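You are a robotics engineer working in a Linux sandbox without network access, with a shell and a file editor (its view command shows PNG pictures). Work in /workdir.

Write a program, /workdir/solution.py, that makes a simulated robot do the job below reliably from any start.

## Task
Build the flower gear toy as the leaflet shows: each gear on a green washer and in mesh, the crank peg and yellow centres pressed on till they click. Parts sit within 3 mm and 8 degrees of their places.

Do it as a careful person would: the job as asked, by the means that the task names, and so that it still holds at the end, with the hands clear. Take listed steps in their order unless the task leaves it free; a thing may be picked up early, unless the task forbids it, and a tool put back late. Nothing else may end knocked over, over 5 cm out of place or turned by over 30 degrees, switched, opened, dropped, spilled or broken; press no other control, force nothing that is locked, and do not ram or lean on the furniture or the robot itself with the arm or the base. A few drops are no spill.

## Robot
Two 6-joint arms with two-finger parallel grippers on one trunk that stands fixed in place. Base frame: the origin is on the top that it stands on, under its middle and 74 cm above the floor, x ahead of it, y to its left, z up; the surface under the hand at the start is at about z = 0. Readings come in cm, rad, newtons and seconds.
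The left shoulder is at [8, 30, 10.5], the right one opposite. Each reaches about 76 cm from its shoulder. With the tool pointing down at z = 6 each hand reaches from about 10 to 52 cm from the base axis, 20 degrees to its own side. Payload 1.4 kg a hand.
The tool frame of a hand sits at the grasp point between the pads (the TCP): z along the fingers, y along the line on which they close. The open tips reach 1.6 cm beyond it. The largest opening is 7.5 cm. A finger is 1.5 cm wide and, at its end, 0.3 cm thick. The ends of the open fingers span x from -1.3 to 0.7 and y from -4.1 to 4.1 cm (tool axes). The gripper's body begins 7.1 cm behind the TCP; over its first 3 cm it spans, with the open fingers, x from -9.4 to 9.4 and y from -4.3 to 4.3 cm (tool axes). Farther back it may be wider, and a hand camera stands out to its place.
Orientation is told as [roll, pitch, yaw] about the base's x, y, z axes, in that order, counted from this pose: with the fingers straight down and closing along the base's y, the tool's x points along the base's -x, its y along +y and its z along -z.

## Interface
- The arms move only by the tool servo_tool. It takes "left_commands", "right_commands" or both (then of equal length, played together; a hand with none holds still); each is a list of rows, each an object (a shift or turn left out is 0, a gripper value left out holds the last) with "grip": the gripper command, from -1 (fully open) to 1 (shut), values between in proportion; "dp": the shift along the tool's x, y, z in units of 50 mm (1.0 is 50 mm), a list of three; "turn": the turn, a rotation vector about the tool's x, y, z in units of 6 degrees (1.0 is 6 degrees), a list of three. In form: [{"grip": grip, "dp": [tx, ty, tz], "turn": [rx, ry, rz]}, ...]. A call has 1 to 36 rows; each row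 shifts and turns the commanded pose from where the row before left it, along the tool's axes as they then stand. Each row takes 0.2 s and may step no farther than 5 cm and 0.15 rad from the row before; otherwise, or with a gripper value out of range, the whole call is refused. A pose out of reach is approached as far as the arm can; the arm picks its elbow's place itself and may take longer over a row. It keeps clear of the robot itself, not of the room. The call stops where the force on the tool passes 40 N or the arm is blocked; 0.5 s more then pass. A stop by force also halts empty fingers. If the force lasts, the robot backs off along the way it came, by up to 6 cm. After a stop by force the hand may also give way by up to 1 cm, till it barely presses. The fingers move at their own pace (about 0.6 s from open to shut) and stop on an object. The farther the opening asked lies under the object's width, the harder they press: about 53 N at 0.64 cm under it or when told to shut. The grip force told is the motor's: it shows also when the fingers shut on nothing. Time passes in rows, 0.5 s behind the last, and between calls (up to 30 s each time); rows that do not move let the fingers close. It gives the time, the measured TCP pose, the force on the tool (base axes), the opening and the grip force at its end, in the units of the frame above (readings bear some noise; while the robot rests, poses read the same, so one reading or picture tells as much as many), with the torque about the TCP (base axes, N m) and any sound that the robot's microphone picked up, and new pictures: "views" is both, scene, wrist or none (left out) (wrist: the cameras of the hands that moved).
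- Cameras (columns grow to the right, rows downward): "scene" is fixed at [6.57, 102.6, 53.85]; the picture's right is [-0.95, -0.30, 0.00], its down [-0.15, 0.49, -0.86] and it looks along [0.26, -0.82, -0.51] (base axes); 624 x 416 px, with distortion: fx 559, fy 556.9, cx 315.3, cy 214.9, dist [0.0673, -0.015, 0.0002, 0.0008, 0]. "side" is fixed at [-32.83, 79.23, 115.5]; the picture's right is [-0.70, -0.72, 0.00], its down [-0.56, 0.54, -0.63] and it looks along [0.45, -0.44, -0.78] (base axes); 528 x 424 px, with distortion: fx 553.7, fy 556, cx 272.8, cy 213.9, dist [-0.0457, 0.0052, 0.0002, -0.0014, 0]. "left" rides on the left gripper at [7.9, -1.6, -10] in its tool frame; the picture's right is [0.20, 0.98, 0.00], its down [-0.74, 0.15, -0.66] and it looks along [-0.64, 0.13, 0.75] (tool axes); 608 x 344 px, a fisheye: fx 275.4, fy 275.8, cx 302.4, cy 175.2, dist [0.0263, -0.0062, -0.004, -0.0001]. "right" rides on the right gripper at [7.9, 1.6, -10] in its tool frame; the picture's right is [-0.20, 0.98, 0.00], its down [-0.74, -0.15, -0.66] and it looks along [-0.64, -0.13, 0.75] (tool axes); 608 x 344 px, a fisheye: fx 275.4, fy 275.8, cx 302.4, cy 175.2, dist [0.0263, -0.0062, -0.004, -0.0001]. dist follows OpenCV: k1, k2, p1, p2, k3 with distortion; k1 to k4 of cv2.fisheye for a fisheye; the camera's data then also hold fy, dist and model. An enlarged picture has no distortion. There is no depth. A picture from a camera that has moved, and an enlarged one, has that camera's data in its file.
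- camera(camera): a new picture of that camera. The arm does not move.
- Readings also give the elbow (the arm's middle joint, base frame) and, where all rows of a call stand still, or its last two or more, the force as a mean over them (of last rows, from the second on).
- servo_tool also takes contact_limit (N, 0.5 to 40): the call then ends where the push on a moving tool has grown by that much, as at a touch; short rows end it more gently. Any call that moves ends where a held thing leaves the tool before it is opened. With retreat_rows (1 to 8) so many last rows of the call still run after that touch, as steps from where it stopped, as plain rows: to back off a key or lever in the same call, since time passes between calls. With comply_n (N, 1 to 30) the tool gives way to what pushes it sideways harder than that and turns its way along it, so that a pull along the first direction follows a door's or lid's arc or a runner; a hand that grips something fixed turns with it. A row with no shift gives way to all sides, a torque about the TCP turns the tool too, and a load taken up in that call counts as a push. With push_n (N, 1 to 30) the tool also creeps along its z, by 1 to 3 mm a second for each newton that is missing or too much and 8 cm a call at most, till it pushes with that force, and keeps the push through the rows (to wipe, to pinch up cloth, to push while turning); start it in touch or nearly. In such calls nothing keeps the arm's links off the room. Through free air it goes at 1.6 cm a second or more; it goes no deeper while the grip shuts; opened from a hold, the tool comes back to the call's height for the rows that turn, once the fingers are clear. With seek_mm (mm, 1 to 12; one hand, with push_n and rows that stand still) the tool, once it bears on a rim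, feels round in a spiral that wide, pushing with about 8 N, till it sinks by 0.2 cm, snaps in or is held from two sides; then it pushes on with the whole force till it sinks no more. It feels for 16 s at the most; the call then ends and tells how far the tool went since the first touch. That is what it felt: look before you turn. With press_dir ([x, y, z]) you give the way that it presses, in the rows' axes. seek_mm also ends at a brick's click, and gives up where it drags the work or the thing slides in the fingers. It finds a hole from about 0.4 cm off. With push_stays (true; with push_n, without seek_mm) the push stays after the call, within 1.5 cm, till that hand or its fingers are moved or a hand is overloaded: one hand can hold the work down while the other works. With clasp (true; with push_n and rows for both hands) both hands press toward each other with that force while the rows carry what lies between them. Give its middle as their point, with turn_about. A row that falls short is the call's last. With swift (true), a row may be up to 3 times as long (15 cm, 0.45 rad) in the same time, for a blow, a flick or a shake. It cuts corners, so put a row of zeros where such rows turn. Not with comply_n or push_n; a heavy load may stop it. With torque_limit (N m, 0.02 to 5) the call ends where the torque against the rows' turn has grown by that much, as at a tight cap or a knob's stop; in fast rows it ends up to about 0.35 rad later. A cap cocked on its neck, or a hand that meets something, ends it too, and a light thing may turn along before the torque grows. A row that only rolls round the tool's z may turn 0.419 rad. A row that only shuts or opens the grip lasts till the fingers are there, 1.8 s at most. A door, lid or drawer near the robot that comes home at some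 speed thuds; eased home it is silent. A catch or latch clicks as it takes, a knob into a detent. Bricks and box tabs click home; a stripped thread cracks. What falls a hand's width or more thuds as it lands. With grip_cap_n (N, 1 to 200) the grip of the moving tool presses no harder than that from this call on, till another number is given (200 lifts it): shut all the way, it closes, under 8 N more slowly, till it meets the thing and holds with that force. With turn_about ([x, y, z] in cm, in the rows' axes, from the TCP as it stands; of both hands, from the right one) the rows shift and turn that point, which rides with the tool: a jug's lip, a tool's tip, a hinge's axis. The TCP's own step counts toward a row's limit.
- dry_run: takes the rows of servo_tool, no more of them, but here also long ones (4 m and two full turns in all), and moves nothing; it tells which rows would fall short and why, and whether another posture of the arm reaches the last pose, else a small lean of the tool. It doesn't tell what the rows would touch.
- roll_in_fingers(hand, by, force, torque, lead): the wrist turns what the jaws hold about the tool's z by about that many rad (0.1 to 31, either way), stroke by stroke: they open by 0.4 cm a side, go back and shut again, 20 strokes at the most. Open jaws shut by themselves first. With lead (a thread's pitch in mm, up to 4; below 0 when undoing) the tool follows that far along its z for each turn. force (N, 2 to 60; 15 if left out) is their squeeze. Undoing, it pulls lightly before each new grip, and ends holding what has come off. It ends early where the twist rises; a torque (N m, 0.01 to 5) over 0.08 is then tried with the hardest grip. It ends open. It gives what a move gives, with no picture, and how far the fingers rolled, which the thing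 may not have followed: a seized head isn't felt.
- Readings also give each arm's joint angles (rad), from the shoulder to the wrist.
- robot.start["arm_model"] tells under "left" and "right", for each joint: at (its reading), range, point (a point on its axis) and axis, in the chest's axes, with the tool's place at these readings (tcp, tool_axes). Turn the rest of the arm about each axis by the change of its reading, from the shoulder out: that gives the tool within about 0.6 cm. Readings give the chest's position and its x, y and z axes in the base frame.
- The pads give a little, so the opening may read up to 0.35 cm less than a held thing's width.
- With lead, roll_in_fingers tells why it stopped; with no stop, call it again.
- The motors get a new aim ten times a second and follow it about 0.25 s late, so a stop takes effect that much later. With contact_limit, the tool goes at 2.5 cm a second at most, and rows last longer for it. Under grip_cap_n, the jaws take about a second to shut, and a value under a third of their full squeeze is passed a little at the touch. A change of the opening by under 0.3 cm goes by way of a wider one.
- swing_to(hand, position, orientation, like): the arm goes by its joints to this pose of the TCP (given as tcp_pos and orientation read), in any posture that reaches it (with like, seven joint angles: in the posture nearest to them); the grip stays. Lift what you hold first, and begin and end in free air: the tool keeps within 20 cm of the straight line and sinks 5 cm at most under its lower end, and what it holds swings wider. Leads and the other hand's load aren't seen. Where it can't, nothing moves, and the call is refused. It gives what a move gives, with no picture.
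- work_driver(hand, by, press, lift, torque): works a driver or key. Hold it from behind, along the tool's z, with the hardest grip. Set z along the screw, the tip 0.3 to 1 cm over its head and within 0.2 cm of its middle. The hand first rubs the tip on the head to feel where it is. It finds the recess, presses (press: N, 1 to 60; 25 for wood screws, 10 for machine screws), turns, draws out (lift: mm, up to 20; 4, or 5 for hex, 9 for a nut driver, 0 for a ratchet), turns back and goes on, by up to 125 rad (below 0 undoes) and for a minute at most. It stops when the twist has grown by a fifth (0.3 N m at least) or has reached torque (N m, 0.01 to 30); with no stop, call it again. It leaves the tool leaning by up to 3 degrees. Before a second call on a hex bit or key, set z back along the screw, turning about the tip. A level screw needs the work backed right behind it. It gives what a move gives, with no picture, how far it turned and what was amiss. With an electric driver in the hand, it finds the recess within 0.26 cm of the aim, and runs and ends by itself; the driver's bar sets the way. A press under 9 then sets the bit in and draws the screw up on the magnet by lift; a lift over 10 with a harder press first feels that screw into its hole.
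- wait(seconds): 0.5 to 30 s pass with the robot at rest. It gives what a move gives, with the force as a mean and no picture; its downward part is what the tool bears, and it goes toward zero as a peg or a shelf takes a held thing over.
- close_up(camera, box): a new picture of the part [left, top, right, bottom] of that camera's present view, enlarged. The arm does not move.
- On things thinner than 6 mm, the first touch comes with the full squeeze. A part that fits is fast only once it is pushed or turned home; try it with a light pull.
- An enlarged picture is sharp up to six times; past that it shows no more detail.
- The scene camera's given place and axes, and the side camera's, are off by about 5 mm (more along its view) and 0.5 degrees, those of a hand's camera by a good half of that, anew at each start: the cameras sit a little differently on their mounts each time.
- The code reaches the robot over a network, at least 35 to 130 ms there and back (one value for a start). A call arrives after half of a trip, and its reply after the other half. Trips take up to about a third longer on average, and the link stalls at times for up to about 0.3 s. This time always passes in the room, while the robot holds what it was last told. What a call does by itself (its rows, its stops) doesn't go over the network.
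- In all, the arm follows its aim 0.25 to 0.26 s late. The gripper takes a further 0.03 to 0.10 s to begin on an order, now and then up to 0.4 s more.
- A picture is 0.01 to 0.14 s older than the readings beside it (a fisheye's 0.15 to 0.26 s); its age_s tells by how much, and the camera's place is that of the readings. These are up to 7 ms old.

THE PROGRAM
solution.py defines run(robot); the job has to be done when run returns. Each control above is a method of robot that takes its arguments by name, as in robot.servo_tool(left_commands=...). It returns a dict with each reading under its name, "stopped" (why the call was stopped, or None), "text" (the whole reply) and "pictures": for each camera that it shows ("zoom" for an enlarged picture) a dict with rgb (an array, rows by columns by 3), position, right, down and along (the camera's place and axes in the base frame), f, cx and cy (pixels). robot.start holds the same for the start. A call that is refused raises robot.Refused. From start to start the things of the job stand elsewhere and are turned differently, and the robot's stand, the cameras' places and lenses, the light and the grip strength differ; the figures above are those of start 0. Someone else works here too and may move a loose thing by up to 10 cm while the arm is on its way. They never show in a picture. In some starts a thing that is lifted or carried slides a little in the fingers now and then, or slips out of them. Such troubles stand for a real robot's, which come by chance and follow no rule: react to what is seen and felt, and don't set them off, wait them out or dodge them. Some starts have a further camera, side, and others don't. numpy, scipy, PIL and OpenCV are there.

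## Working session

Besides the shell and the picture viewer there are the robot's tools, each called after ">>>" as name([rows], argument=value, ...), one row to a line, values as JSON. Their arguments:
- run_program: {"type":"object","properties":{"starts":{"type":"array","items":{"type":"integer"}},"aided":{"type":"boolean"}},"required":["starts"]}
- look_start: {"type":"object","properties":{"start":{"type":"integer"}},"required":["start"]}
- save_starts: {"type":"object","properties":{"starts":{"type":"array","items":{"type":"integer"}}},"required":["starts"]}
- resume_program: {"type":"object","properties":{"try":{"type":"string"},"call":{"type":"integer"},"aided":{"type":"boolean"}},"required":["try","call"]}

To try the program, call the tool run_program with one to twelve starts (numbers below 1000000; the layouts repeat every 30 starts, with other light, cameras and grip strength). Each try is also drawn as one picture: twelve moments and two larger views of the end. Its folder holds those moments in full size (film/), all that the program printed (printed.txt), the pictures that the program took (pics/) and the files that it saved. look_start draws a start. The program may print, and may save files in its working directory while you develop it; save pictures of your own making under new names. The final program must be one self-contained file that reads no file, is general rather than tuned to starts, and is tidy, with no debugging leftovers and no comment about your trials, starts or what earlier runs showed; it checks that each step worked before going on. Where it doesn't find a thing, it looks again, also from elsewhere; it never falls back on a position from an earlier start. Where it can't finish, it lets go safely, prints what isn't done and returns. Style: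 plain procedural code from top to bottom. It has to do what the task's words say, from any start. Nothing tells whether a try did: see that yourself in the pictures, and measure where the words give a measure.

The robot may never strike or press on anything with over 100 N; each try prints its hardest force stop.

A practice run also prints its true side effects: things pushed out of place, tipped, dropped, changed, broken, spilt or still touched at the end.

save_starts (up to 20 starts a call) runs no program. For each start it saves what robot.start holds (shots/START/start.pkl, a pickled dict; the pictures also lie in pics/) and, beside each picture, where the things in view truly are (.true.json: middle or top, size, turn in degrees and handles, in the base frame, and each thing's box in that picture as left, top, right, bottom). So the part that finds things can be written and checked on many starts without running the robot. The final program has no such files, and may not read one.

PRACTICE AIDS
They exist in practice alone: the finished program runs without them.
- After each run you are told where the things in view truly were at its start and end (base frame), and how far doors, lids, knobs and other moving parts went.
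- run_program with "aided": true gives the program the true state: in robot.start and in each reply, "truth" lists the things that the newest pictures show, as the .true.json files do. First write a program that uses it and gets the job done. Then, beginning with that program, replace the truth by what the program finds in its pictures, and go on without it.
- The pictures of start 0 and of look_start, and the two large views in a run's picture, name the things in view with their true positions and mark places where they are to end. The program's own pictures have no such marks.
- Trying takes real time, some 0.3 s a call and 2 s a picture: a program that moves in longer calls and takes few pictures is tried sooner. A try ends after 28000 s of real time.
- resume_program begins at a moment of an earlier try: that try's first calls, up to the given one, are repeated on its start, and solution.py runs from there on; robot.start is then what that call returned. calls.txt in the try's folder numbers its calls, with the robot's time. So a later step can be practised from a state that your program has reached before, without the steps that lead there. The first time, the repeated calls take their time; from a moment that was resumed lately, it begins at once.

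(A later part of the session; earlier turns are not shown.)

View /workdir/tmp/lay.png

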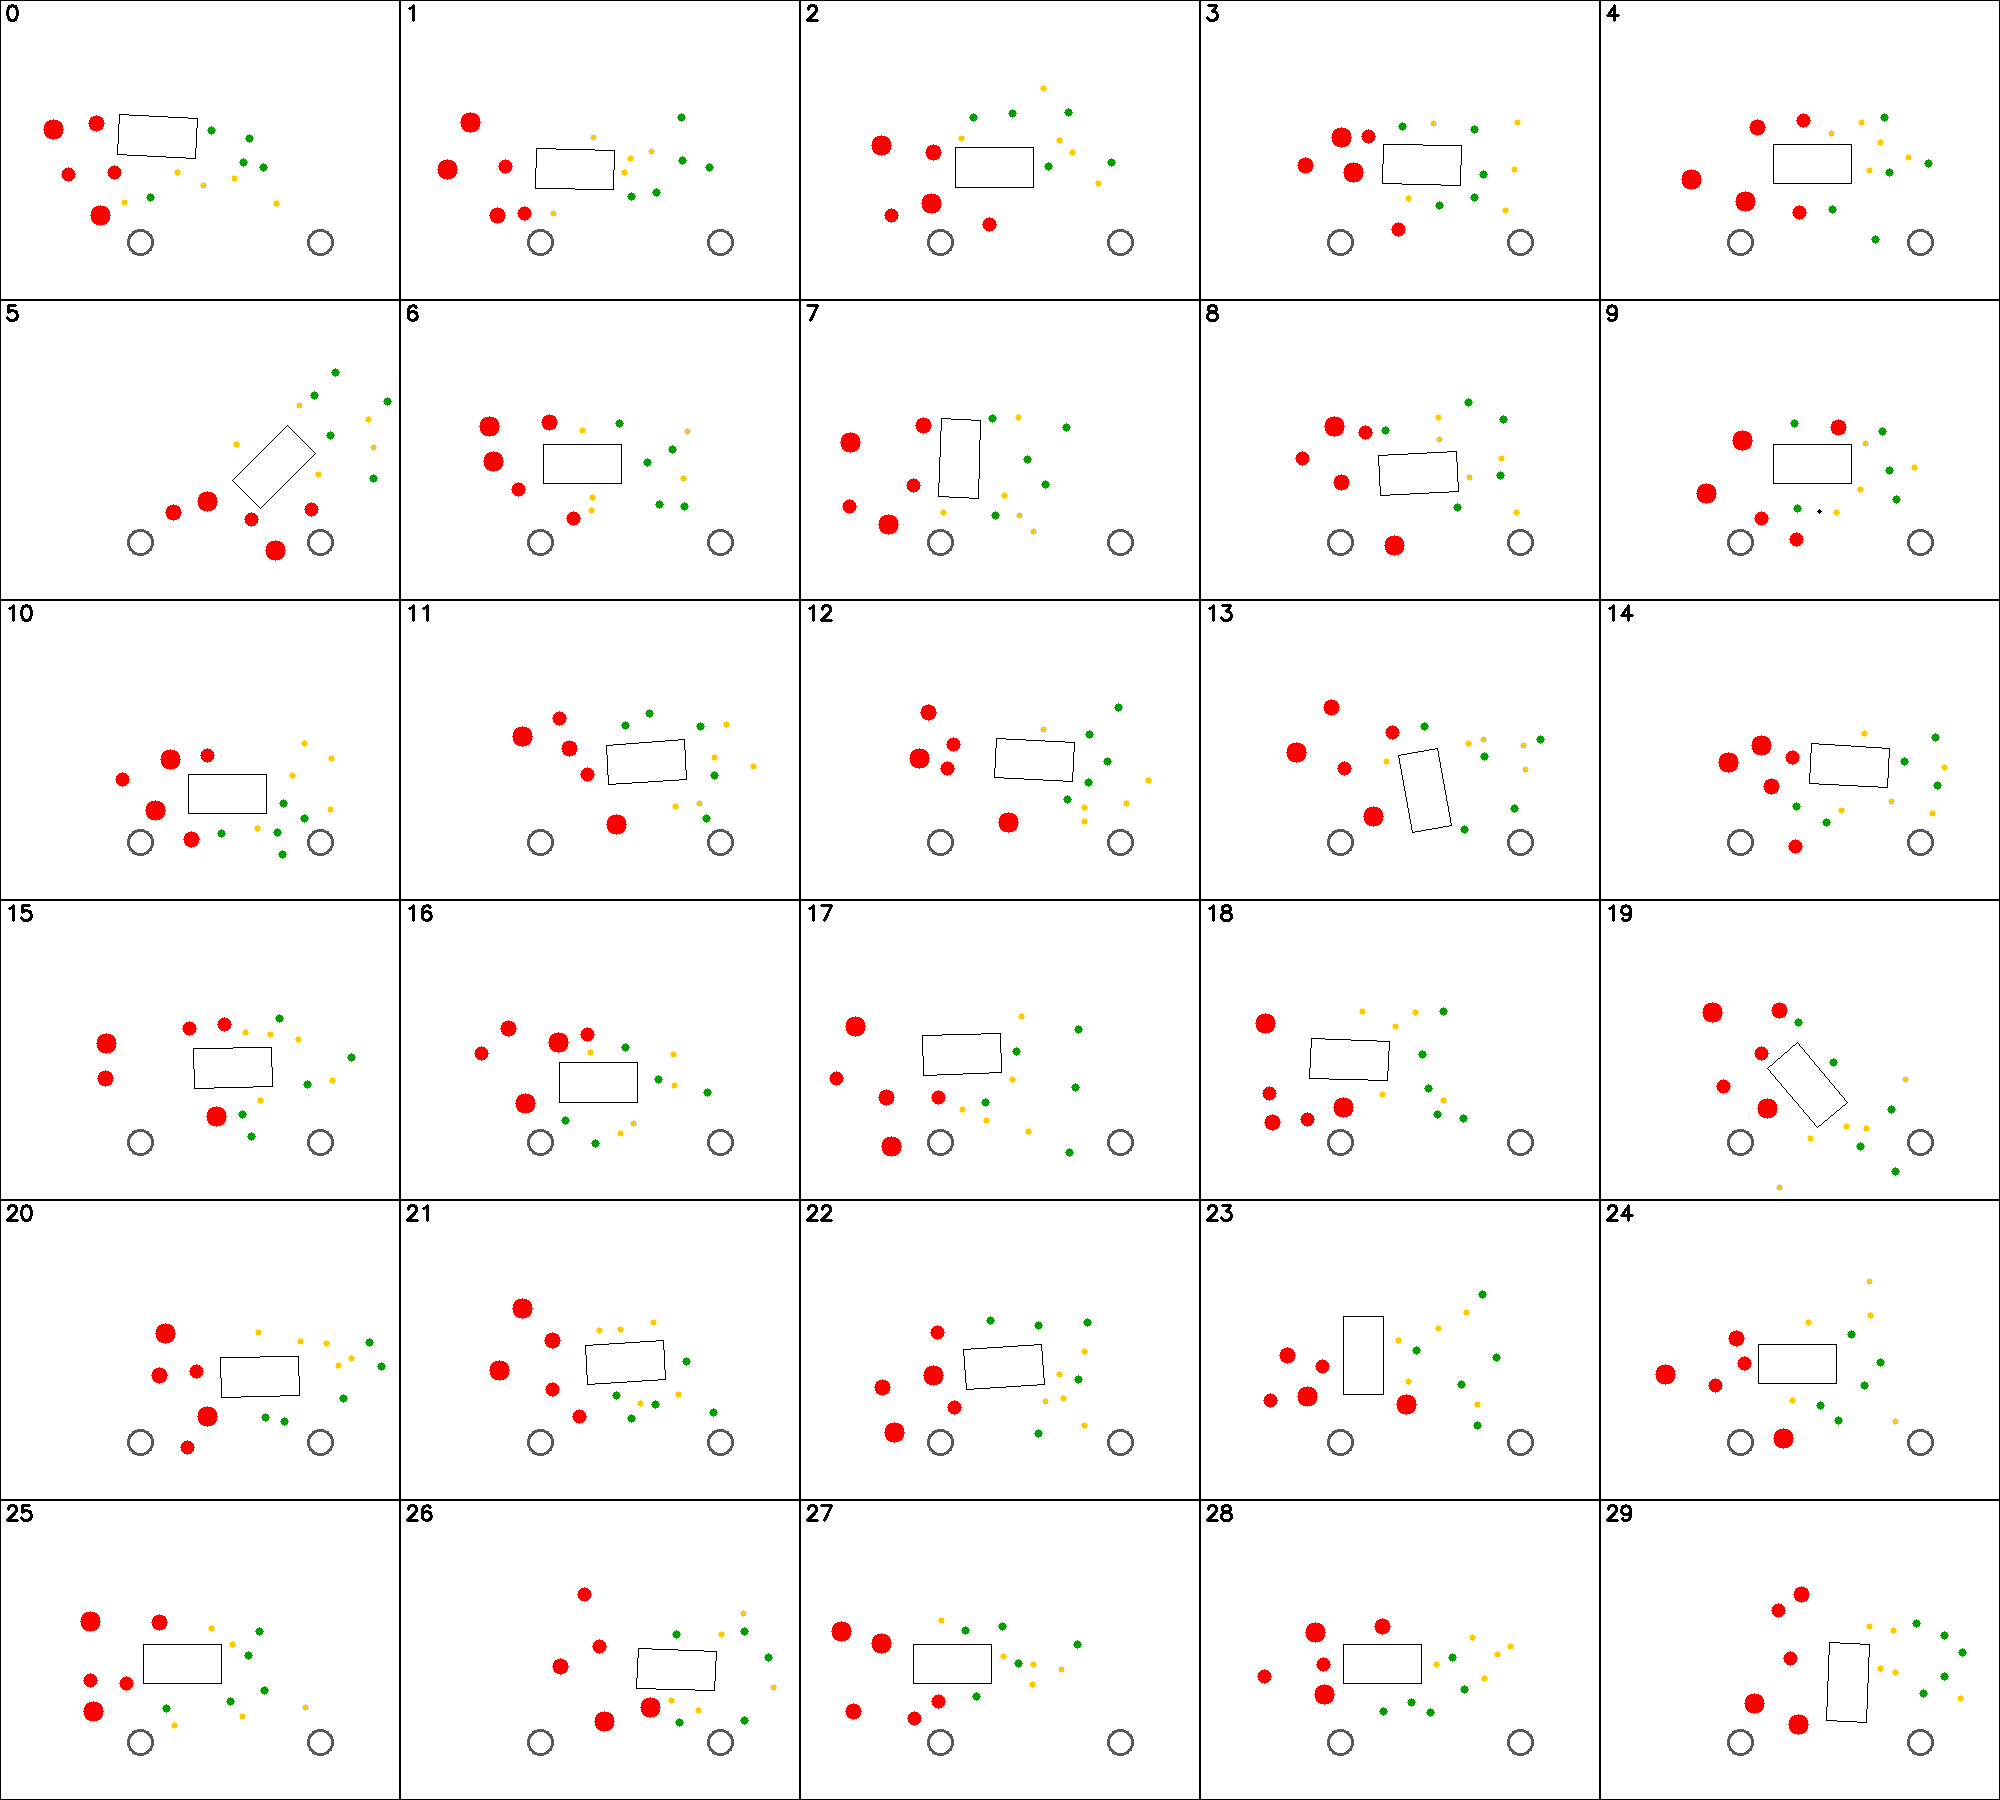

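```bash
cd /workdir; cat > solution.py <<'E'
import numpy as np
def run(robot):
    r=robot.close_up(camera='scene',box=[70,0,330,150])
    print(r['text']); print({k:(v if k!='rgb' else v.shape) for k,v in r['pictures']['zoom'].items()})
    for box in ([170,0,330,75],[170,65,330,140],[80,65,240,140],[80,15,240,90],[210,190,360,290]):
        r=robot.close_up(camera='scene',box=box)
        print(r['text'])
E
```

```text
(no output)
```

>>> run_program(starts=[2], aided=true)

```text
start 2: the program ran to its end; ended at 1 s after 6 calls; force stops 0; side effects: none; picture: runs/003_start2/film.png
truly, at the start (base frame, cm): gear board middle [30.9, 11.8, 2.9], turned -90.0 degrees; leaf washer middle [47.6, 18.7, 0.5], turned 15.0 degrees; petal gear middle [38.3, 49.6, 1.0], turned -107.0 degrees; leaf washer middle [32.4, -27.0, 0.5], turned 107.0 degrees; petal gear middle [11.8, 13.5, 1.0], turned 111.0 degrees; leaf washer middle [49.1, -12.7, 0.5], turned -18.0 degrees; petal gear middle [35.7, 32.3, 1.0], turned -46.0 degrees; leaf washer middle [31.2, -6.3, 0.5], turned 125.0 degrees; petal gear middle [15.0, 46.3, 1.0], turned 119.0 degrees; leaf washer middle [48.8, 5.9, 0.5], turned -19.0 degrees; petal gear middle [18.8, 32.7, 1.0], turned -25.0 degrees; flower centre middle [39.7, -9.7, 0.6], turned -39.0 degrees; flower centre middle [57.1, -4.4, 0.6], turned 104.0 degrees; flower centre middle [40.5, 22.9, 0.6], turned 150.0 degrees; flower centre middle [35.8, -14.0, 0.6], turned -150.0 degrees; flower centre middle [25.4, -22.9, 0.6], turned -60.0 degrees
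truly, at the end (base frame, cm): gear board middle [30.9, 11.8, 2.9], turned -90.0 degrees; leaf washer middle [47.6, 18.7, 0.5], turned 15.0 degrees; petal gear middle [38.3, 49.6, 1.0], turned -107.0 degrees; leaf washer middle [32.4, -27.0, 0.5], turned 107.0 degrees; petal gear middle [11.8, 13.5, 1.0], turned 111.0 degrees; leaf washer middle [49.1, -12.7, 0.5], turned -18.0 degrees; petal gear middle [35.7, 32.3, 1.0], turned -46.0 degrees; leaf washer middle [31.2, -6.3, 0.5], turned 125.0 degrees; petal gear middle [15.0, 46.3, 1.0], turned 119.0 degrees; leaf washer middle [48.8, 5.9, 0.5], turned -19.0 degrees; petal gear middle [18.8, 32.7, 1.0], turned -25.0 degrees; flower centre middle [39.7, -9.7, 0.6], turned -39.0 degrees; flower centre middle [57.1, -4.4, 0.6], turned 104.0 degrees; flower centre middle [40.5, 22.9, 0.6], turned 150.0 degrees; flower centre middle [35.8, -14.0, 0.6], turned -150.0 degrees; flower centre middle [25.4, -22.9, 0.6], turned -60.0 degrees
2.43 times; it has an f, cx and cy of its own
{'position': array([ 14.31,   7.69, 108.92]), 'right': array([-0.1117, -0.9937,  0.    ]), 'down': array([-0.9741,  0.1095, -0.1978]), 'along': array([ 0.1966, -0.0221, -0.9802]), 'f': 1240.4, 'cx': 588.2, 'cy': 519.2, 'age_s': 0.037, 'rgb': (414, 624, 3)}
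3.93 times; it has an f, cx and cy of its own
3.92 times; it has an f, cx and cy of its own
3.97 times; it has an f, cx and cy of its own
3.97 times; it has an f, cx and cy of its own
4.13 times; it has an f, cx and cy of its own
```

```bash
cd /workdir; ls -R runs/003_start2; cat runs/003_start2/calls.txt; cat > tmp/sheet.py <<'E'
import cv2,sys,numpy as np
out,cols=sys.argv[1],int(sys.argv[2])
ims=[cv2.imread(f) for f in sys.argv[3:]]
H=max(i.shape[0] for i in ims);W=max(i.shape[1] for i in ims)
cs=[]
for f,i in zip(sys.argv[3:],ims):
    c=np.zeros((H,W,3),np.uint8);c[:i.shape[0],:i.shape[1]]=i
    cv2.putText(c,f.split('/')[-1][:-4],(3,14),0,.5,(0,0,255),1);cs.append(c)
while len(cs)%cols: cs.append(np.zeros_like(cs[0]))
cv2.imwrite(out,np.vstack([np.hstack(cs[i:i+cols]) for i in range(0,len(cs),cols)]))
E
python3 tmp/sheet.py tmp/a.png 2 runs/003_start2/pics/*zoom*.png
```

```text
runs/003_start2:
calls.txt
film
film.png
pics
printed.txt
solution.py

runs/003_start2/film:
00_0s.png
01_0s.png
02_0s.png
03_0s.png
04_0s.png
05_0s.png
06_1s.png
07_1s.png
08_1s.png
09_1s.png
10_1s.png
11_1s.png

runs/003_start2/pics:
000_left.json
000_left.png
000_right.json
000_right.png
000_scene.json
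000_scene.png
000_side.json
000_side.png
001_zoom.json
001_zoom.png
002_zoom.json
002_zoom.png
003_zoom.json
003_zoom.png
004_zoom.json
004_zoom.png
005_zoom.json
005_zoom.png
006_zoom.json
006_zoom.png
1 0.1 s close_up
2 0.3 s close_up
3 0.4 s close_up
4 0.5 s close_up
5 0.7 s close_up
6 0.8 s close_up
```

View /workdir/tmp/a.png

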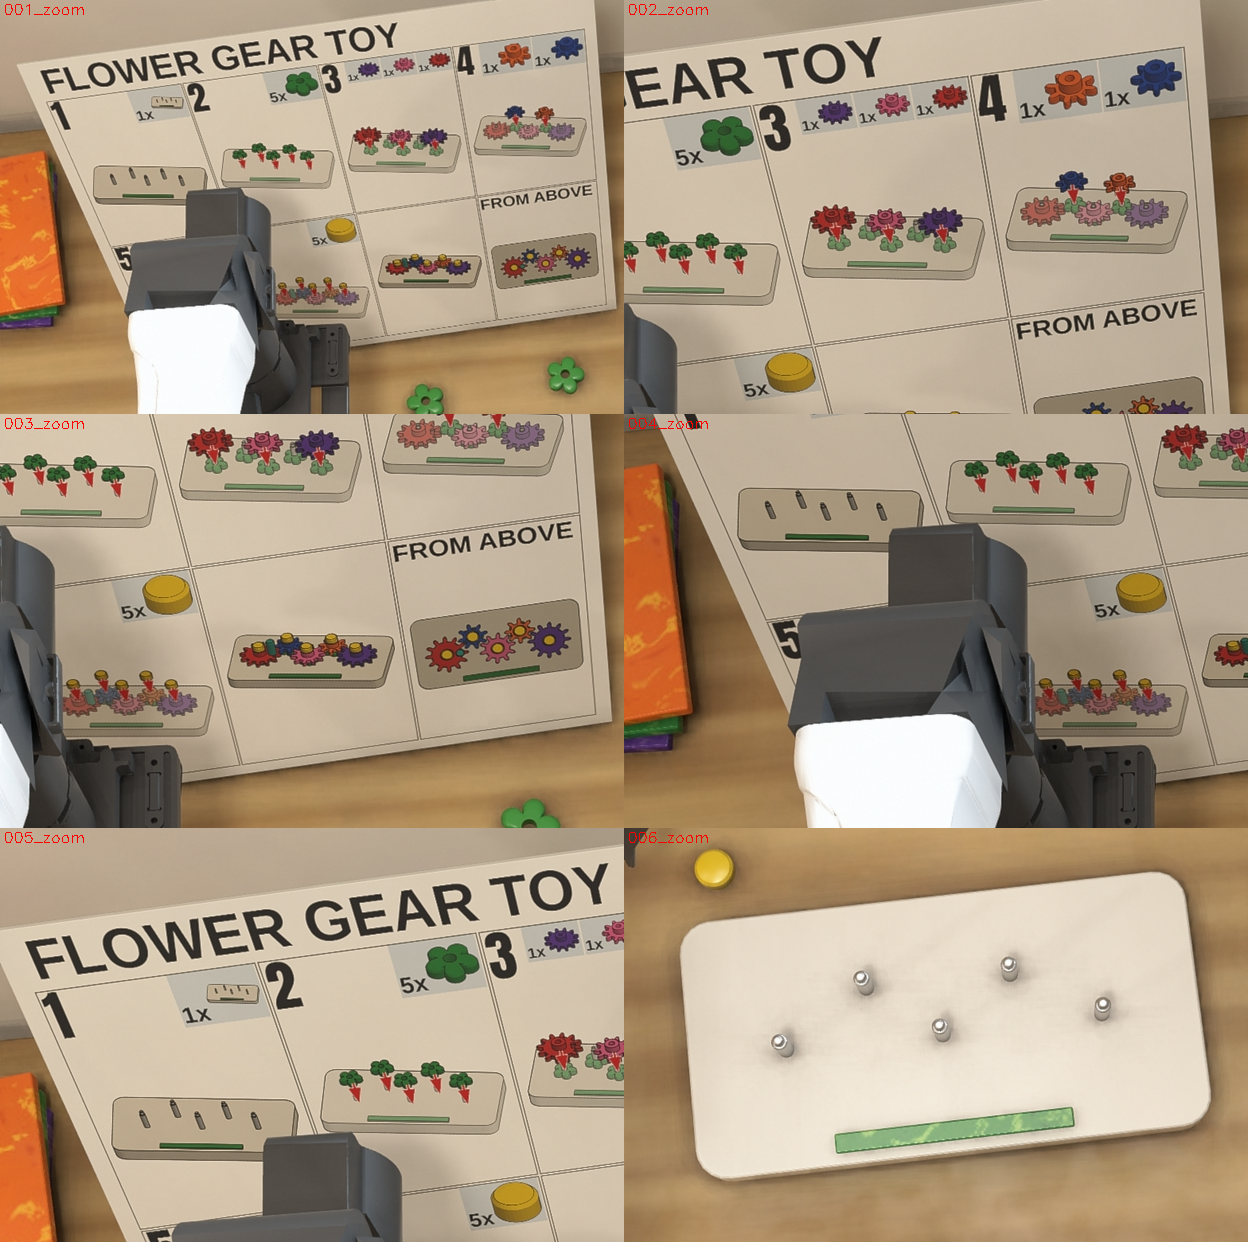

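```bash
cd /workdir; cat > tmp/base.py <<'E'
import numpy as np, pickle, cv2
from scipy.spatial.transform import Rotation as Rot
R0=np.diag([-1.,1.,-1.])
def rot(rpy): return Rot.from_euler('xyz',rpy).as_matrix()@R0
LOG=[]
class S: pass
def keep(r,tag=''):
    S.r=r
    LOG.append((tag,{k:v for k,v in r.items() if k!='text'}))
    return r
def pose(h,r=None):
    r=r or S.r
    return np.array(r[h+'_tcp_pos']),rot(r[h+'_orientation'])
def rows_to(p0,Ra,p1,Rb,step=3.0,turn=0.12,grip=None,n=None):
    rv=Rot.from_matrix(Ra.T@Rb).as_rotvec()
    n=n or int(max(1,np.ceil(np.linalg.norm(p1-p0)/step),np.ceil(np.linalg.norm(rv)/turn)))
    rows=[];R=Ra
    for i in range(n):
        row={'dp':list(map(float,R.T@(p1-p0)/n/5)),'turn':list(map(float,np.degrees(rv)/n/6))}
        if grip is not None: row['grip']=grip
        rows.append(row);R=R@Rot.from_rotvec(rv/n).as_matrix()
    return rows
def show(h,tag=''):
    r=S.r
    print(tag,r['time_s'],r[h+'_tcp_pos'],r[h+'_orientation'],r[h+'_wrist_force'],r[h+'_grip_width'],r[h+'_joint angles'],r['stopped'])
def go(robot,h,p,R,**kw):
    p0,Ra=pose(h)
    g=kw.pop('grip',None)
    keep(robot.servo_tool(**{h+'_commands':rows_to(p0,Ra,np.array(p,float),R,grip=g)},**kw),'go')
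    show(h,'go %s'%np.round(p,2))
def proj(pic,P):
    d=np.asarray(P,float)-pic['position']
    x,y,z=d@pic['right'],d@pic['down'],d@pic['along']
    r=np.hypot(x,y);t=np.arctan2(r,z);k=pic['dist']
    td=t*(1+k[0]*t**2+k[1]*t**4+k[2]*t**6+k[3]*t**8)
    return np.array([pic['f']*td*x/r+pic['cx'],pic['fy']*td*y/r+pic['cy']])
E
cat tmp/base.py > solution.py; cat >> solution.py <<'E'
def run(robot):
    keep(robot.start)
    h='left'
    for i in range(3):
        r=keep(robot.servo_tool(left_commands=[{'dp':[0,0,0]}]));show(h,'zero')
    print(r['text'])
    for i in range(5):
        r=keep(robot.servo_tool(left_commands=[{'dp':[0.02,0,0]}]));show(h,'x+1mm')
    for i in range(5):
        r=keep(robot.servo_tool(left_commands=[{'dp':[0,0.02,0]}]));show(h,'y+1mm')
    for i in range(5):
        r=keep(robot.servo_tool(left_commands=[{'dp':[0,0,-0.02]}]));show(h,'z+1mm')
    for P in ([38.3,49.6,1.0],[35.7,32.3,1.0],[40.5,22.9,0.6],[30.9,11.8,4],[47.6,18.7,0.5]):
        go(robot,h,[P[0]-3,P[1],9],R0)
        go(robot,h,[P[0]-3,P[1],P[2]+5],R0,views='wrist')
        pic=S.r['pictures'][h]
        u=proj(pic,P)
        box=[u[0]-100,max(0,u[1]-60),u[0]+100,u[1]+60]
        z=robot.close_up(camera=h,box=[int(b) for b in box]); LOG.append(('zoom',z)); print(z['text'],box,{k:(v if k!='rgb' else v.shape) for k,v in z['pictures']['zoom'].items()})
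        go(robot,h,[P[0]-3,P[1],10],R0)
    pickle.dump(LOG,open('log.pkl','wb'))
E
```

```text
(no output)
```

>>> run_program(starts=[2], aided=true)

```text
start 2: the program ran to its end; ended at 35 s after 38 calls; force stops 0; side effects: none; picture: runs/004_start2/film.png
truly, at the start (base frame, cm): gear board middle [30.9, 11.8, 2.9], turned -90.0 degrees; leaf washer middle [47.6, 18.7, 0.5], turned 15.0 degrees; petal gear middle [38.3, 49.6, 1.0], turned -107.0 degrees; leaf washer middle [32.4, -27.0, 0.5], turned 107.0 degrees; petal gear middle [11.8, 13.5, 1.0], turned 111.0 degrees; leaf washer middle [49.1, -12.7, 0.5], turned -18.0 degrees; petal gear middle [35.7, 32.3, 1.0], turned -46.0 degrees; leaf washer middle [31.2, -6.3, 0.5], turned 125.0 degrees; petal gear middle [15.0, 46.3, 1.0], turned 119.0 degrees; leaf washer middle [48.8, 5.9, 0.5], turned -19.0 degrees; petal gear middle [18.8, 32.7, 1.0], turned -25.0 degrees; flower centre middle [39.7, -9.7, 0.6], turned -39.0 degrees; flower centre middle [57.1, -4.4, 0.6], turned 104.0 degrees; flower centre middle [40.5, 22.9, 0.6], turned 150.0 degrees; flower centre middle [35.8, -14.0, 0.6], turned -150.0 degrees; flower centre middle [25.4, -22.9, 0.6], turned -60.0 degrees
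truly, at the end (base frame, cm): gear board middle [30.9, 11.8, 2.9], turned -90.0 degrees; leaf washer middle [47.6, 18.7, 0.5], turned 15.0 degrees; petal gear middle [38.3, 49.6, 1.0], turned -107.0 degrees; leaf washer middle [32.4, -27.0, 0.5], turned 107.0 degrees; petal gear middle [11.8, 13.5, 1.0], turned 111.0 degrees; leaf washer middle [49.1, -12.7, 0.5], turned -18.0 degrees; petal gear middle [35.7, 32.3, 1.0], turned -46.0 degrees; leaf washer middle [31.2, -6.3, 0.5], turned 125.0 degrees; petal gear middle [15.0, 46.3, 1.0], turned 119.0 degrees; leaf washer middle [48.8, 5.9, 0.5], turned -19.0 degrees; petal gear middle [18.8, 32.7, 1.0], turned -25.0 degrees; flower centre middle [39.7, -9.7, 0.6], turned -39.0 degrees; flower centre middle [57.1, -4.4, 0.6], turned 104.0 degrees; flower centre middle [40.5, 22.9, 0.6], turned 150.0 degrees; flower centre middle [35.8, -14.0, 0.6], turned -150.0 degrees; flower centre middle [25.4, -22.9, 0.6], turned -60.0 degrees
9, -0.004] [-5.0, 1.2, -2.2] 7.51 [0.192, 0.349, 0.0, 1.522, 1.25, 1.567, 0.188] None
go [37.5 22.9  5.6] 26.5 [37.39, 22.99, 6.13] [0.0, 0.002, 0.004] [0.1, 0.1, 0.8] 7.51 [0.194, 0.379, 0.0, 1.627, 1.138, 1.571, 0.197] None
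2.81 times; it has an f, cx and cy of its own [np.float64(192.1949839602737), np.float64(85.69450334238593), np.float64(392.1949839602737), np.float64(205.69450334238593)] {'position': array([29.67, 21.35, 16.19]), 'right': array([-0.2046,  0.9788,  0.0014]), 'down': array([0.738 , 0.1534, 0.6572]), 'along': array([ 0.6431,  0.1356, -0.7537]), 'f': 773.5, 'cx': 338.5, 'cy': 397.7, 'age_s': 0.195, 'rgb': (608, 608, 3)}
go [37.5 22.9 10. ] 27.7 [37.42, 22.93, 9.04] [0.009, 0.012, -0.002] [-0.5, 0.7, -1.7] 7.51 [0.199, 0.375, 0.0, 1.517, 1.262, 1.578, 0.197] None
go [27.9 11.8  9. ] 29.3 [27.91, 11.64, 9.11] [0.008, 0.014, -0.002] [3.3, -1.3, 1.1] 7.51 [0.609, 0.209, 0.0, 1.731, 1.218, 1.571, 0.607] None
go [27.9 11.8  9. ] 30.1 [27.93, 11.79, 8.99] [0.007, 0.0, 0.002] [2.3, -0.9, -0.1] 7.51 [0.607, 0.195, 0.0, 1.751, 1.201, 1.576, 0.609] None
2.82 times; it has an f, cx and cy of its own [np.float64(193.5073170050261), np.float64(88.85527765164923), np.float64(393.5073170050261), np.float64(208.85527765164923)] {'position': array([20.2 , 10.08, 19.02]), 'right': array([-0.2035,  0.979 ,  0.0074]), 'down': array([0.7375, 0.1483, 0.6589]), 'along': array([ 0.644 ,  0.1396, -0.7522]), 'f': 775.4, 'cx': 334.9, 'cy': 388.4, 'age_s': 0.216, 'rgb': (608, 608, 3)}
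go [27.9 11.8 10. ] 31.1 [27.77, 11.94, 9.52] [0.004, -0.003, 0.002] [0.5, -0.3, -0.9] 7.51 [0.607, 0.18, 0.0, 1.747, 1.213, 1.576, 0.607] None
go [44.6 18.7  9. ] 33.1 [44.87, 18.52, 9.88] [-0.003, -0.035, 0.007] [-6.1, 1.5, -2.2] 7.51 [0.262, 0.695, 0.0, 0.986, 1.426, 1.578, 0.267] None
go [44.6 18.7  5.5] 34.2 [44.55, 18.65, 6.02] [0.0, 0.009, -0.003] [1.4, -1.7, 0.5] 7.51 [0.258, 0.719, 0.0, 1.105, 1.325, 1.569, 0.255] None
2.81 times; it has an f, cx and cy of its own [np.float64(194.33333769783093), np.float64(86.27250197864345), np.float64(394.3333376978309), np.float64(206.27250197864345)] {'position': array([36.88, 17.08, 16.14]), 'right': array([-0.1984,  0.9802,  0.0024]), 'down': array([0.7438, 0.1489, 0.6516]), 'along': array([ 0.6382,  0.1311, -0.7586]), 'f': 774.5, 'cx': 331.7, 'cy': 394.4, 'age_s': 0.199, 'rgb': (608, 608, 3)}
go [44.6 18.7 10. ] 35.4 [45.18, 18.59, 9.65] [-0.01, -0.033, -0.002] [-5.8, 0.9, -2.6] 7.51 [0.257, 0.71, 0.0, 0.97, 1.426, 1.569, 0.253] None
```

```bash
cd /workdir; grep -v "times;" runs/004_start2/printed.txt | head -48 | cut -c1-200; python3 tmp/sheet.py tmp/a.png 3 runs/004_start2/pics/*zoom*.png runs/004_start2/pics/$(ls runs/004_start2/pics | grep left.png | sed -n 5p)
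```

```text
zero 1.3 [39.94, 29.42, 10.54] [-0.012, 0.0, 0.003] [0.0, -0.9, -0.6] 7.51 [0.009, 0.435, 0.0, 1.372, 1.337, 1.559, 0.012] None
zero 2.2 [39.94, 29.42, 10.54] [-0.012, 0.0, 0.003] [-0.4, 0.1, -0.3] 7.51 [0.009, 0.435, 0.0, 1.372, 1.337, 1.559, 0.012] None
zero 3.0 [39.94, 29.42, 10.54] [-0.012, 0.0, 0.003] [0.0, -0.1, -0.6] 7.51 [0.009, 0.435, 0.0, 1.372, 1.337, 1.559, 0.012] None
time_s: 3.0
left_tcp_pos: [39.94, 29.42, 10.54]
left_orientation: [-0.012, 0.0, 0.003]
left_wrist_force: [0.0, -0.1, -0.6]
left_mean force: [0.03, -0.2, 0.05]
left_torque: [-0.01, -0.02, -0.03]
left_grip_width: 7.51
left_finger_force: 0.1
left_joint angles: [0.009, 0.435, 0.0, 1.372, 1.337, 1.559, 0.012]
left_elbow: [19.12, 29.77, 34.28]
right_tcp_pos: [39.81, -29.43, 12.16]
right_orientation: [0.01, 0.023, -0.002]
right_wrist_force: [-0.4, 1.0, 0.1]
right_mean force: [-0.17, 0.02, -0.33]
right_torque: [-0.03, 0.02, -0.03]
right_grip_width: 7.51
right_finger_force: 0.0
right_joint angles: [0.01, 0.454, 0.0, 1.283, 1.426, 1.56, 0.012]
right_elbow: [19.58, -29.88, 34.04]
left joints allow a turn about the tool's z of: [2.094, -2.094]
chest position: [0.0, -0.01, 10.49]
chest axes: [[1.0, 0.0, 0.0], [0.0, 1.0, 0.0], [0.0, 0.0, 1.0]]
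x+1mm 3.8 [39.95, 29.41, 10.55] [-0.012, 0.0, 0.003] [1.6, 0.1, 1.1] 7.51 [0.009, 0.435, 0.0, 1.37, 1.337, 1.559, 0.012] None
x+1mm 4.7 [39.9, 29.41, 10.51] [-0.012, 0.002, 0.003] [2.3, 0.4, 0.1] 7.51 [0.009, 0.435, 0.0, 1.372, 1.337, 1.559, 0.012] None
x+1mm 5.5 [39.63, 29.43, 10.3] [-0.012, 0.012, 0.004] [5.1, 1.0, 1.8] 7.51 [0.009, 0.435, 0.0, 1.384, 1.335, 1.559, 0.012] None
x+1mm 6.3 [39.51, 29.4, 10.26] [-0.012, 0.016, 0.003] [3.4, -0.6, 1.1] 7.51 [0.009, 0.433, 0.0, 1.388, 1.337, 1.559, 0.012] None
x+1mm 7.3 [39.38, 29.43, 10.24] [-0.012, 0.018, 0.003] [4.6, -0.2, 1.4] 7.51 [0.01, 0.429, 0.0, 1.395, 1.335, 1.559, 0.012] None
y+1mm 8.2 [39.36, 29.47, 10.23] [-0.012, 0.019, 0.004] [2.4, 0.9, 0.7] 7.51 [0.009, 0.431, 0.0, 1.395, 1.337, 1.559, 0.012] None
y+1mm 9.0 [39.38, 29.5, 10.23] [-0.012, 0.019, 0.006] [1.8, -0.5, 0.8] 7.51 [0.007, 0.431, 0.0, 1.395, 1.337, 1.559, 0.012] None
y+1mm 9.9 [39.37, 29.54, 10.23] [-0.012, 0.019, 0.006] [2.4, -0.4, 0.7] 7.51 [0.005, 0.431, 0.0, 1.395, 1.337, 1.559, 0.01] None
y+1mm 10.7 [39.36, 29.67, 10.21] [-0.012, 0.019, 0.007] [2.1, 0.1, -1.1] 7.51 [0.003, 0.429, 0.0, 1.395, 1.337, 1.559, 0.01] None
y+1mm 11.5 [39.35, 29.76, 10.24] [-0.012, 0.019, 0.009] [2.4, 0.5, 0.8] 7.51 [0.0, 0.429, 0.0, 1.395, 1.337, 1.559, 0.009] None
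z+1mm 12.4 [39.34, 29.77, 10.25] [-0.012, 0.021, 0.009] [2.3, 0.0, 0.5] 7.51 [0.0, 0.429, 0.0, 1.395, 1.337, 1.559, 0.009] None
z+1mm 13.2 [39.32, 29.77, 10.26] [-0.012, 0.021, 0.009] [0.7, -0.1, 0.4] 7.51 [0.0, 0.429, 0.0, 1.395, 1.339, 1.559, 0.009] None
z+1mm 14.1 [39.31, 29.78, 10.28] [-0.012, 0.021, 0.009] [0.6, 0.0, 0.1] 7.51 [0.0, 0.429, 0.0, 1.395, 1.339, 1.559, 0.009] None
z+1mm 14.9 [39.31, 29.78, 10.29] [-0.012, 0.021, 0.009] [0.6, -0.8, -1.9] 7.51 [0.0, 0.429, 0.0, 1.395, 1.339, 1.559, 0.009] None
z+1mm 15.7 [39.33, 29.79, 10.31] [-0.012, 0.019, 0.009] [-1.0, -0.7, -1.4] 7.51 [0.0, 0.429, 0.0, 1.393, 1.34, 1.559, 0.007] None
go [35.3 49.6  9. ] 17.7 [35.13, 49.63, 9.88] [0.005, -0.014, -0.002] [-4.4, -2.5, -0.5] 7.51 [-0.531, 0.442, 0.0, 1.384, 1.3, 1.569, -0.532] None
go [35.3 49.6  6. ] 18.8 [35.68, 49.78, 6.43] [0.003, -0.01, -0.004] [-0.6, -0.2, 1.1] 7.51 [-0.527, 0.478, 0.0, 1.47, 1.183, 1.569, -0.531] None
go [35.3 49.6 10. ] 20.0 [35.32, 49.6, 8.86] [-0.007, 0.009, -0.002] [0.8, 1.4, -0.8] 7.51 [-0.527, 0.475, 0.0, 1.381, 1.297, 1.569, -0.529] None
go [32.7 32.3  9. ] 21.8 [32.64, 32.23, 9.26] [-0.008, 0.019, -0.002] [4.0, 0.9, 0.7] 7.51 [-0.075, 0.175, 0.0, 1.768, 1.22, 1.564, -0.075] None
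go [32.7 32.3  6. ] 22.9 [32.99, 32.29, 6.4] [-0.002, -0.019, 0.004] [1.0, 0.1, 1.1] 7.51 [-0.075, 0.173, 0.0, 1.878, 1.072, 1.567, -0.072] None
go [32.7 32.3 10. ] 24.0 [32.55, 32.29, 9.19] [0.0, 0.009, 0.002] [-0.3, 0.1, -1.7] 7.51 [-0.073, 0.162, 0.0, 1.784, 1.204, 1.573, -0.072] None
go [37.5 22.9  9. ] 25.5 [37.64, 22.93, 9.67] [-0.007, -0.019, -0.004] [-5.0, 1.2, -2.2] 7.51 [0.192, 0.349, 0.0, 1.522, 1.25, 1.567, 0.188] None
go [37.5 22.9  5.6] 26.5 [37.39, 22.99, 6.13] [0.0, 0.002, 0.004] [0.1, 0.1, 0.8] 7.51 [0.194, 0.379, 0.0, 1.627, 1.138, 1.571, 0.197] None
```

View /workdir/tmp/a.png

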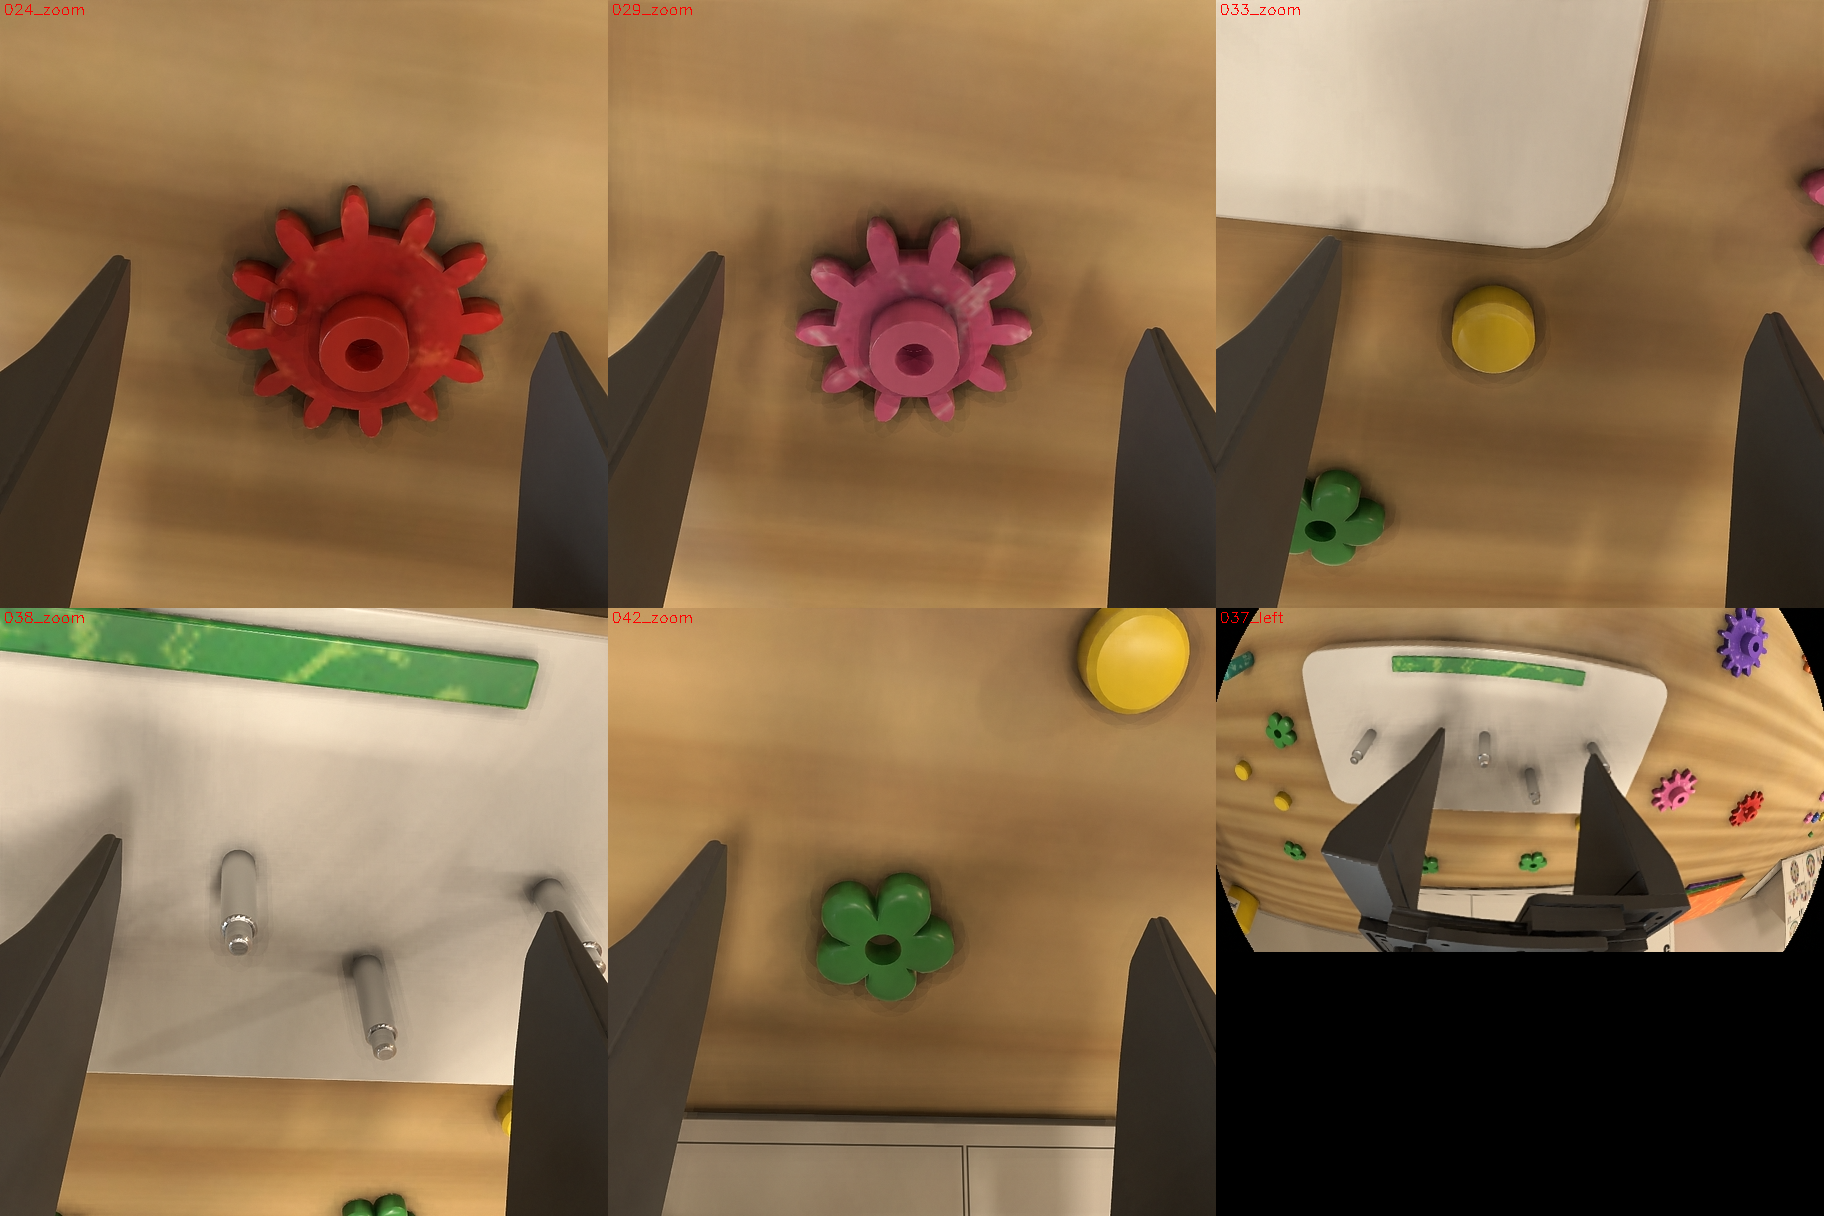

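```bash
cd /workdir; cat > tmp/kin.py <<'E'
import numpy as np
from scipy.spatial.transform import Rotation as Rot
J=[0,1,3,4,5,6]
def rv(v):
    t=np.linalg.norm(v)
    if t<1e-12: return np.eye(3)
    k=np.asarray(v)/t;K=np.array([[0,-k[2],k[1]],[k[2],0,-k[0]],[-k[1],k[0],0]])
    return np.eye(3)+np.sin(t)*K+(1-np.cos(t))*K@K
def mk(start,h):
    m=start['arm_model'][h]
    ax=np.array(m['axis'])[J];ax/=np.linalg.norm(ax,axis=1)[:,None]
    u,_,v=np.linalg.svd(np.array(m['tool_axes']).T)
    c=np.array([0,0,10.5])
    return dict(at=np.array(m['at'])[J],rng=np.array(m['range'])[J],pt=np.array(m['point'])[J]+c,ax=ax,p=np.array(m['tcp'])+c,R=u@v)
def fk(m,q,jac=False):
    R=np.eye(3);t=np.zeros(3);A=[];P=[]
    for i in range(6):
        A.append(R@m['ax'][i]);P.append(R@m['pt'][i]+t)
        Q=rv(m['ax'][i]*(q[i]-m['at'][i]))
        t=t+R@(m['pt'][i]-Q@m['pt'][i]);R=R@Q
    p=R@m['p']+t;Rt=R@m['R']
    if jac:
        A=np.array(A);P=np.array(P)
        return p,Rt,np.vstack([np.cross(A,p-P).T,A.T])
    return p,Rt
def ik(m,p,R,q):
    q=np.array(q,float)
    for i in range(30):
        a,Ra,Jm=fk(m,q,True)
        e=np.r_[p-a,Rot.from_matrix(R@Ra.T).as_rotvec()]
        if np.abs(e).max()<1e-7: break
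        d=np.linalg.solve(Jm.T@Jm+1e-6*np.eye(6),Jm.T@e)
        q+=d*min(1,0.3/np.abs(d).max())
    return q
E
cat > tmp/t1.py <<'E'
import pickle,sys;sys.path.insert(0,'tmp')
from kin import *
from base import rot
np.set_printoptions(precision=4,suppress=True,linewidth=160)
L=pickle.load(open('runs/004_start2/log.pkl','rb'))
m=mk(L[0][1],'left')
for tag,r in L[19:]:
    if 'left_tcp_pos' not in r: continue
    q=np.array(r['left_joint angles'])[J]
    p,R=fk(m,q)
    print(p-r['left_tcp_pos'],Rot.from_matrix(R@rot(r['left_orientation']).T).as_rotvec())
for h in ('left','right'):
    m=mk(L[0][1],h)
    R=np.eye(3)
    q=np.array([0,0,np.pi/2,0,np.pi/2,0]);p,Rt,Jm=fk(m,q,True);print(p,Rt,Jm[3:].T)
for s in range(4):
    st=pickle.load(open(f'shots/{s}/start.pkl','rb'))
    for h in ('left','right'):
        m=mk(st,h);print(fk(m,[0,0,np.pi/2,0,np.pi/2,0])[0],fk(m,[1,.5,1,1,1,1])[0])
        pic=st['pictures'][h];R=rot(st[h+'_orientation']);print('  cam',R.T@(pic['position']-st[h+'_tcp_pos']),R.T@pic['along'],pic['f'],pic['cx'],pic['cy'],pic['dist'],pic['rgb'].shape)
E
python3 tmp/t1.py
```

```text
[0.0189 0.0469 0.0143] [ 0.0013 -0.0003  0.001 ]
[-0.0219  0.0265 -0.0066] [ 0.0008 -0.      0.    ]
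[ 0.0019  0.002  -0.0065] [-0.0003 -0.      0.    ]
[-0.0285 -0.0083 -0.0147] [-0.0004  0.0019  0.002 ]
[ 0.023  -0.0012  0.0027] [-0.0005  0.0002 -0.001 ]
[ 0.0183  0.0119 -0.0211] [ 0.0016 -0.0004 -0.001 ]
[-0.0203  0.0277  0.0156] [-0.0006 -0.0005  0.0001]
[-0.0125 -0.0225 -0.0102] [ 0.0007  0.0004 -0.0009]
[ 0.0002 -0.0163  0.0045] [ 0.0005 -0.0012  0.0001]
[0.0256 0.0141 0.0035] [ 0.0015 -0.0006  0.0001]
[-0.0074  0.0349 -0.0073] [0.0004 0.0015 0.    ]
[ 0.0205 -0.0146 -0.0136] [-0.0006 -0.0012 -0.002 ]
[-0.0112 -0.0105 -0.0048] [ 0.0008 -0.0002 -0.0018]
[0.0079 0.0043 0.0206] [ 0.0001 -0.0013  0.0001]
[ 0.0098 -0.0513  0.0002] [-0.0007 -0.001  -0.0018]
[56.5338 30.0081 38.5093] [[-0.     -0.0001  1.    ]
 [ 0.0001  1.      0.0001]
 [-1.      0.0001 -0.    ]] [[ 0.      0.     -1.    ]
 [-0.0001  1.      0.    ]
 [-0.0001  1.     -0.    ]
 [-0.0001  1.     -0.    ]
 [ 0.      0.      1.    ]
 [-1.     -0.0001  0.    ]]
[ 56.5239 -29.9957  38.4947] [[-0.0002 -0.      1.    ]
 [-0.      1.      0.    ]
 [-1.     -0.     -0.0002]] [[ 0.      0.      1.    ]
 [ 0.0001  1.      0.    ]
 [ 0.0001  1.     -0.    ]
 [ 0.0001  1.     -0.    ]
 [-0.0002 -0.     -1.    ]
 [ 1.      0.     -0.0002]]
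[56.5197 29.998  38.515 ] [ 21.9597 -17.2448  24.4386]
  cam [  8.0629  -1.6427 -10.045 ] [-0.643   0.1344  0.7539] 275.4 302.4 175.2 [ 0.0263 -0.0062 -0.004  -0.0001] (344, 608, 3)
[ 56.5373 -30.0013  38.5094] [21.9618 17.2451 24.4268]
  cam [  7.8585   1.6198 -10.0155] [-0.6439 -0.1325  0.7537] 275.4 302.4 175.2 [ 0.0263 -0.0062 -0.004  -0.0001] (344, 608, 3)
[56.5324 30.002  38.5071] [ 21.9542 -17.2433  24.4246]
  cam [  7.7506  -1.6603 -10.0191] [-0.6432  0.1341  0.7539] 275.4 302.4 175.2 [ 0.0263 -0.0062 -0.004  -0.0001] (344, 608, 3)
[ 56.521  -29.9971  38.5164] [21.9594 17.2394 24.4374]
  cam [ 7.8823  1.61   -9.9928] [-0.6433 -0.133   0.754 ] 275.4 302.4 175.2 [ 0.0263 -0.0062 -0.004  -0.0001] (344, 608, 3)
[56.5338 30.0081 38.5093] [ 21.9647 -17.2433  24.4232]
  cam [  7.7446  -1.6173 -10.0258] [-0.6453  0.1335  0.7523] 275.4 302.4 175.2 [ 0.0263 -0.0062 -0.004  -0.0001] (344, 608, 3)
[ 56.5239 -29.9957  38.4947] [21.9478 17.2451 24.4337]
  cam [  7.9072   1.6371 -10.0049] [-0.6448 -0.1336  0.7526] 275.4 302.4 175.2 [ 0.0263 -0.0062 -0.004  -0.0001] (344, 608, 3)
[56.5224 30.008  38.4917] [ 21.9534 -17.2346  24.4239]
  cam [  7.6707  -1.6703 -10.0252] [-0.6435  0.1318  0.7539] 275.4 302.4 175.2 [ 0.0263 -0.0062 -0.004  -0.0001] (344, 608, 3)
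[ 56.5288 -30.0021  38.5021] [21.9569 17.241  24.4272]
  cam [ 7.8959  1.6369 -9.9976] [-0.6433 -0.1343  0.7537] 275.4 302.4 175.2 [ 0.0263 -0.0062 -0.004  -0.0001] (344, 608, 3)
```

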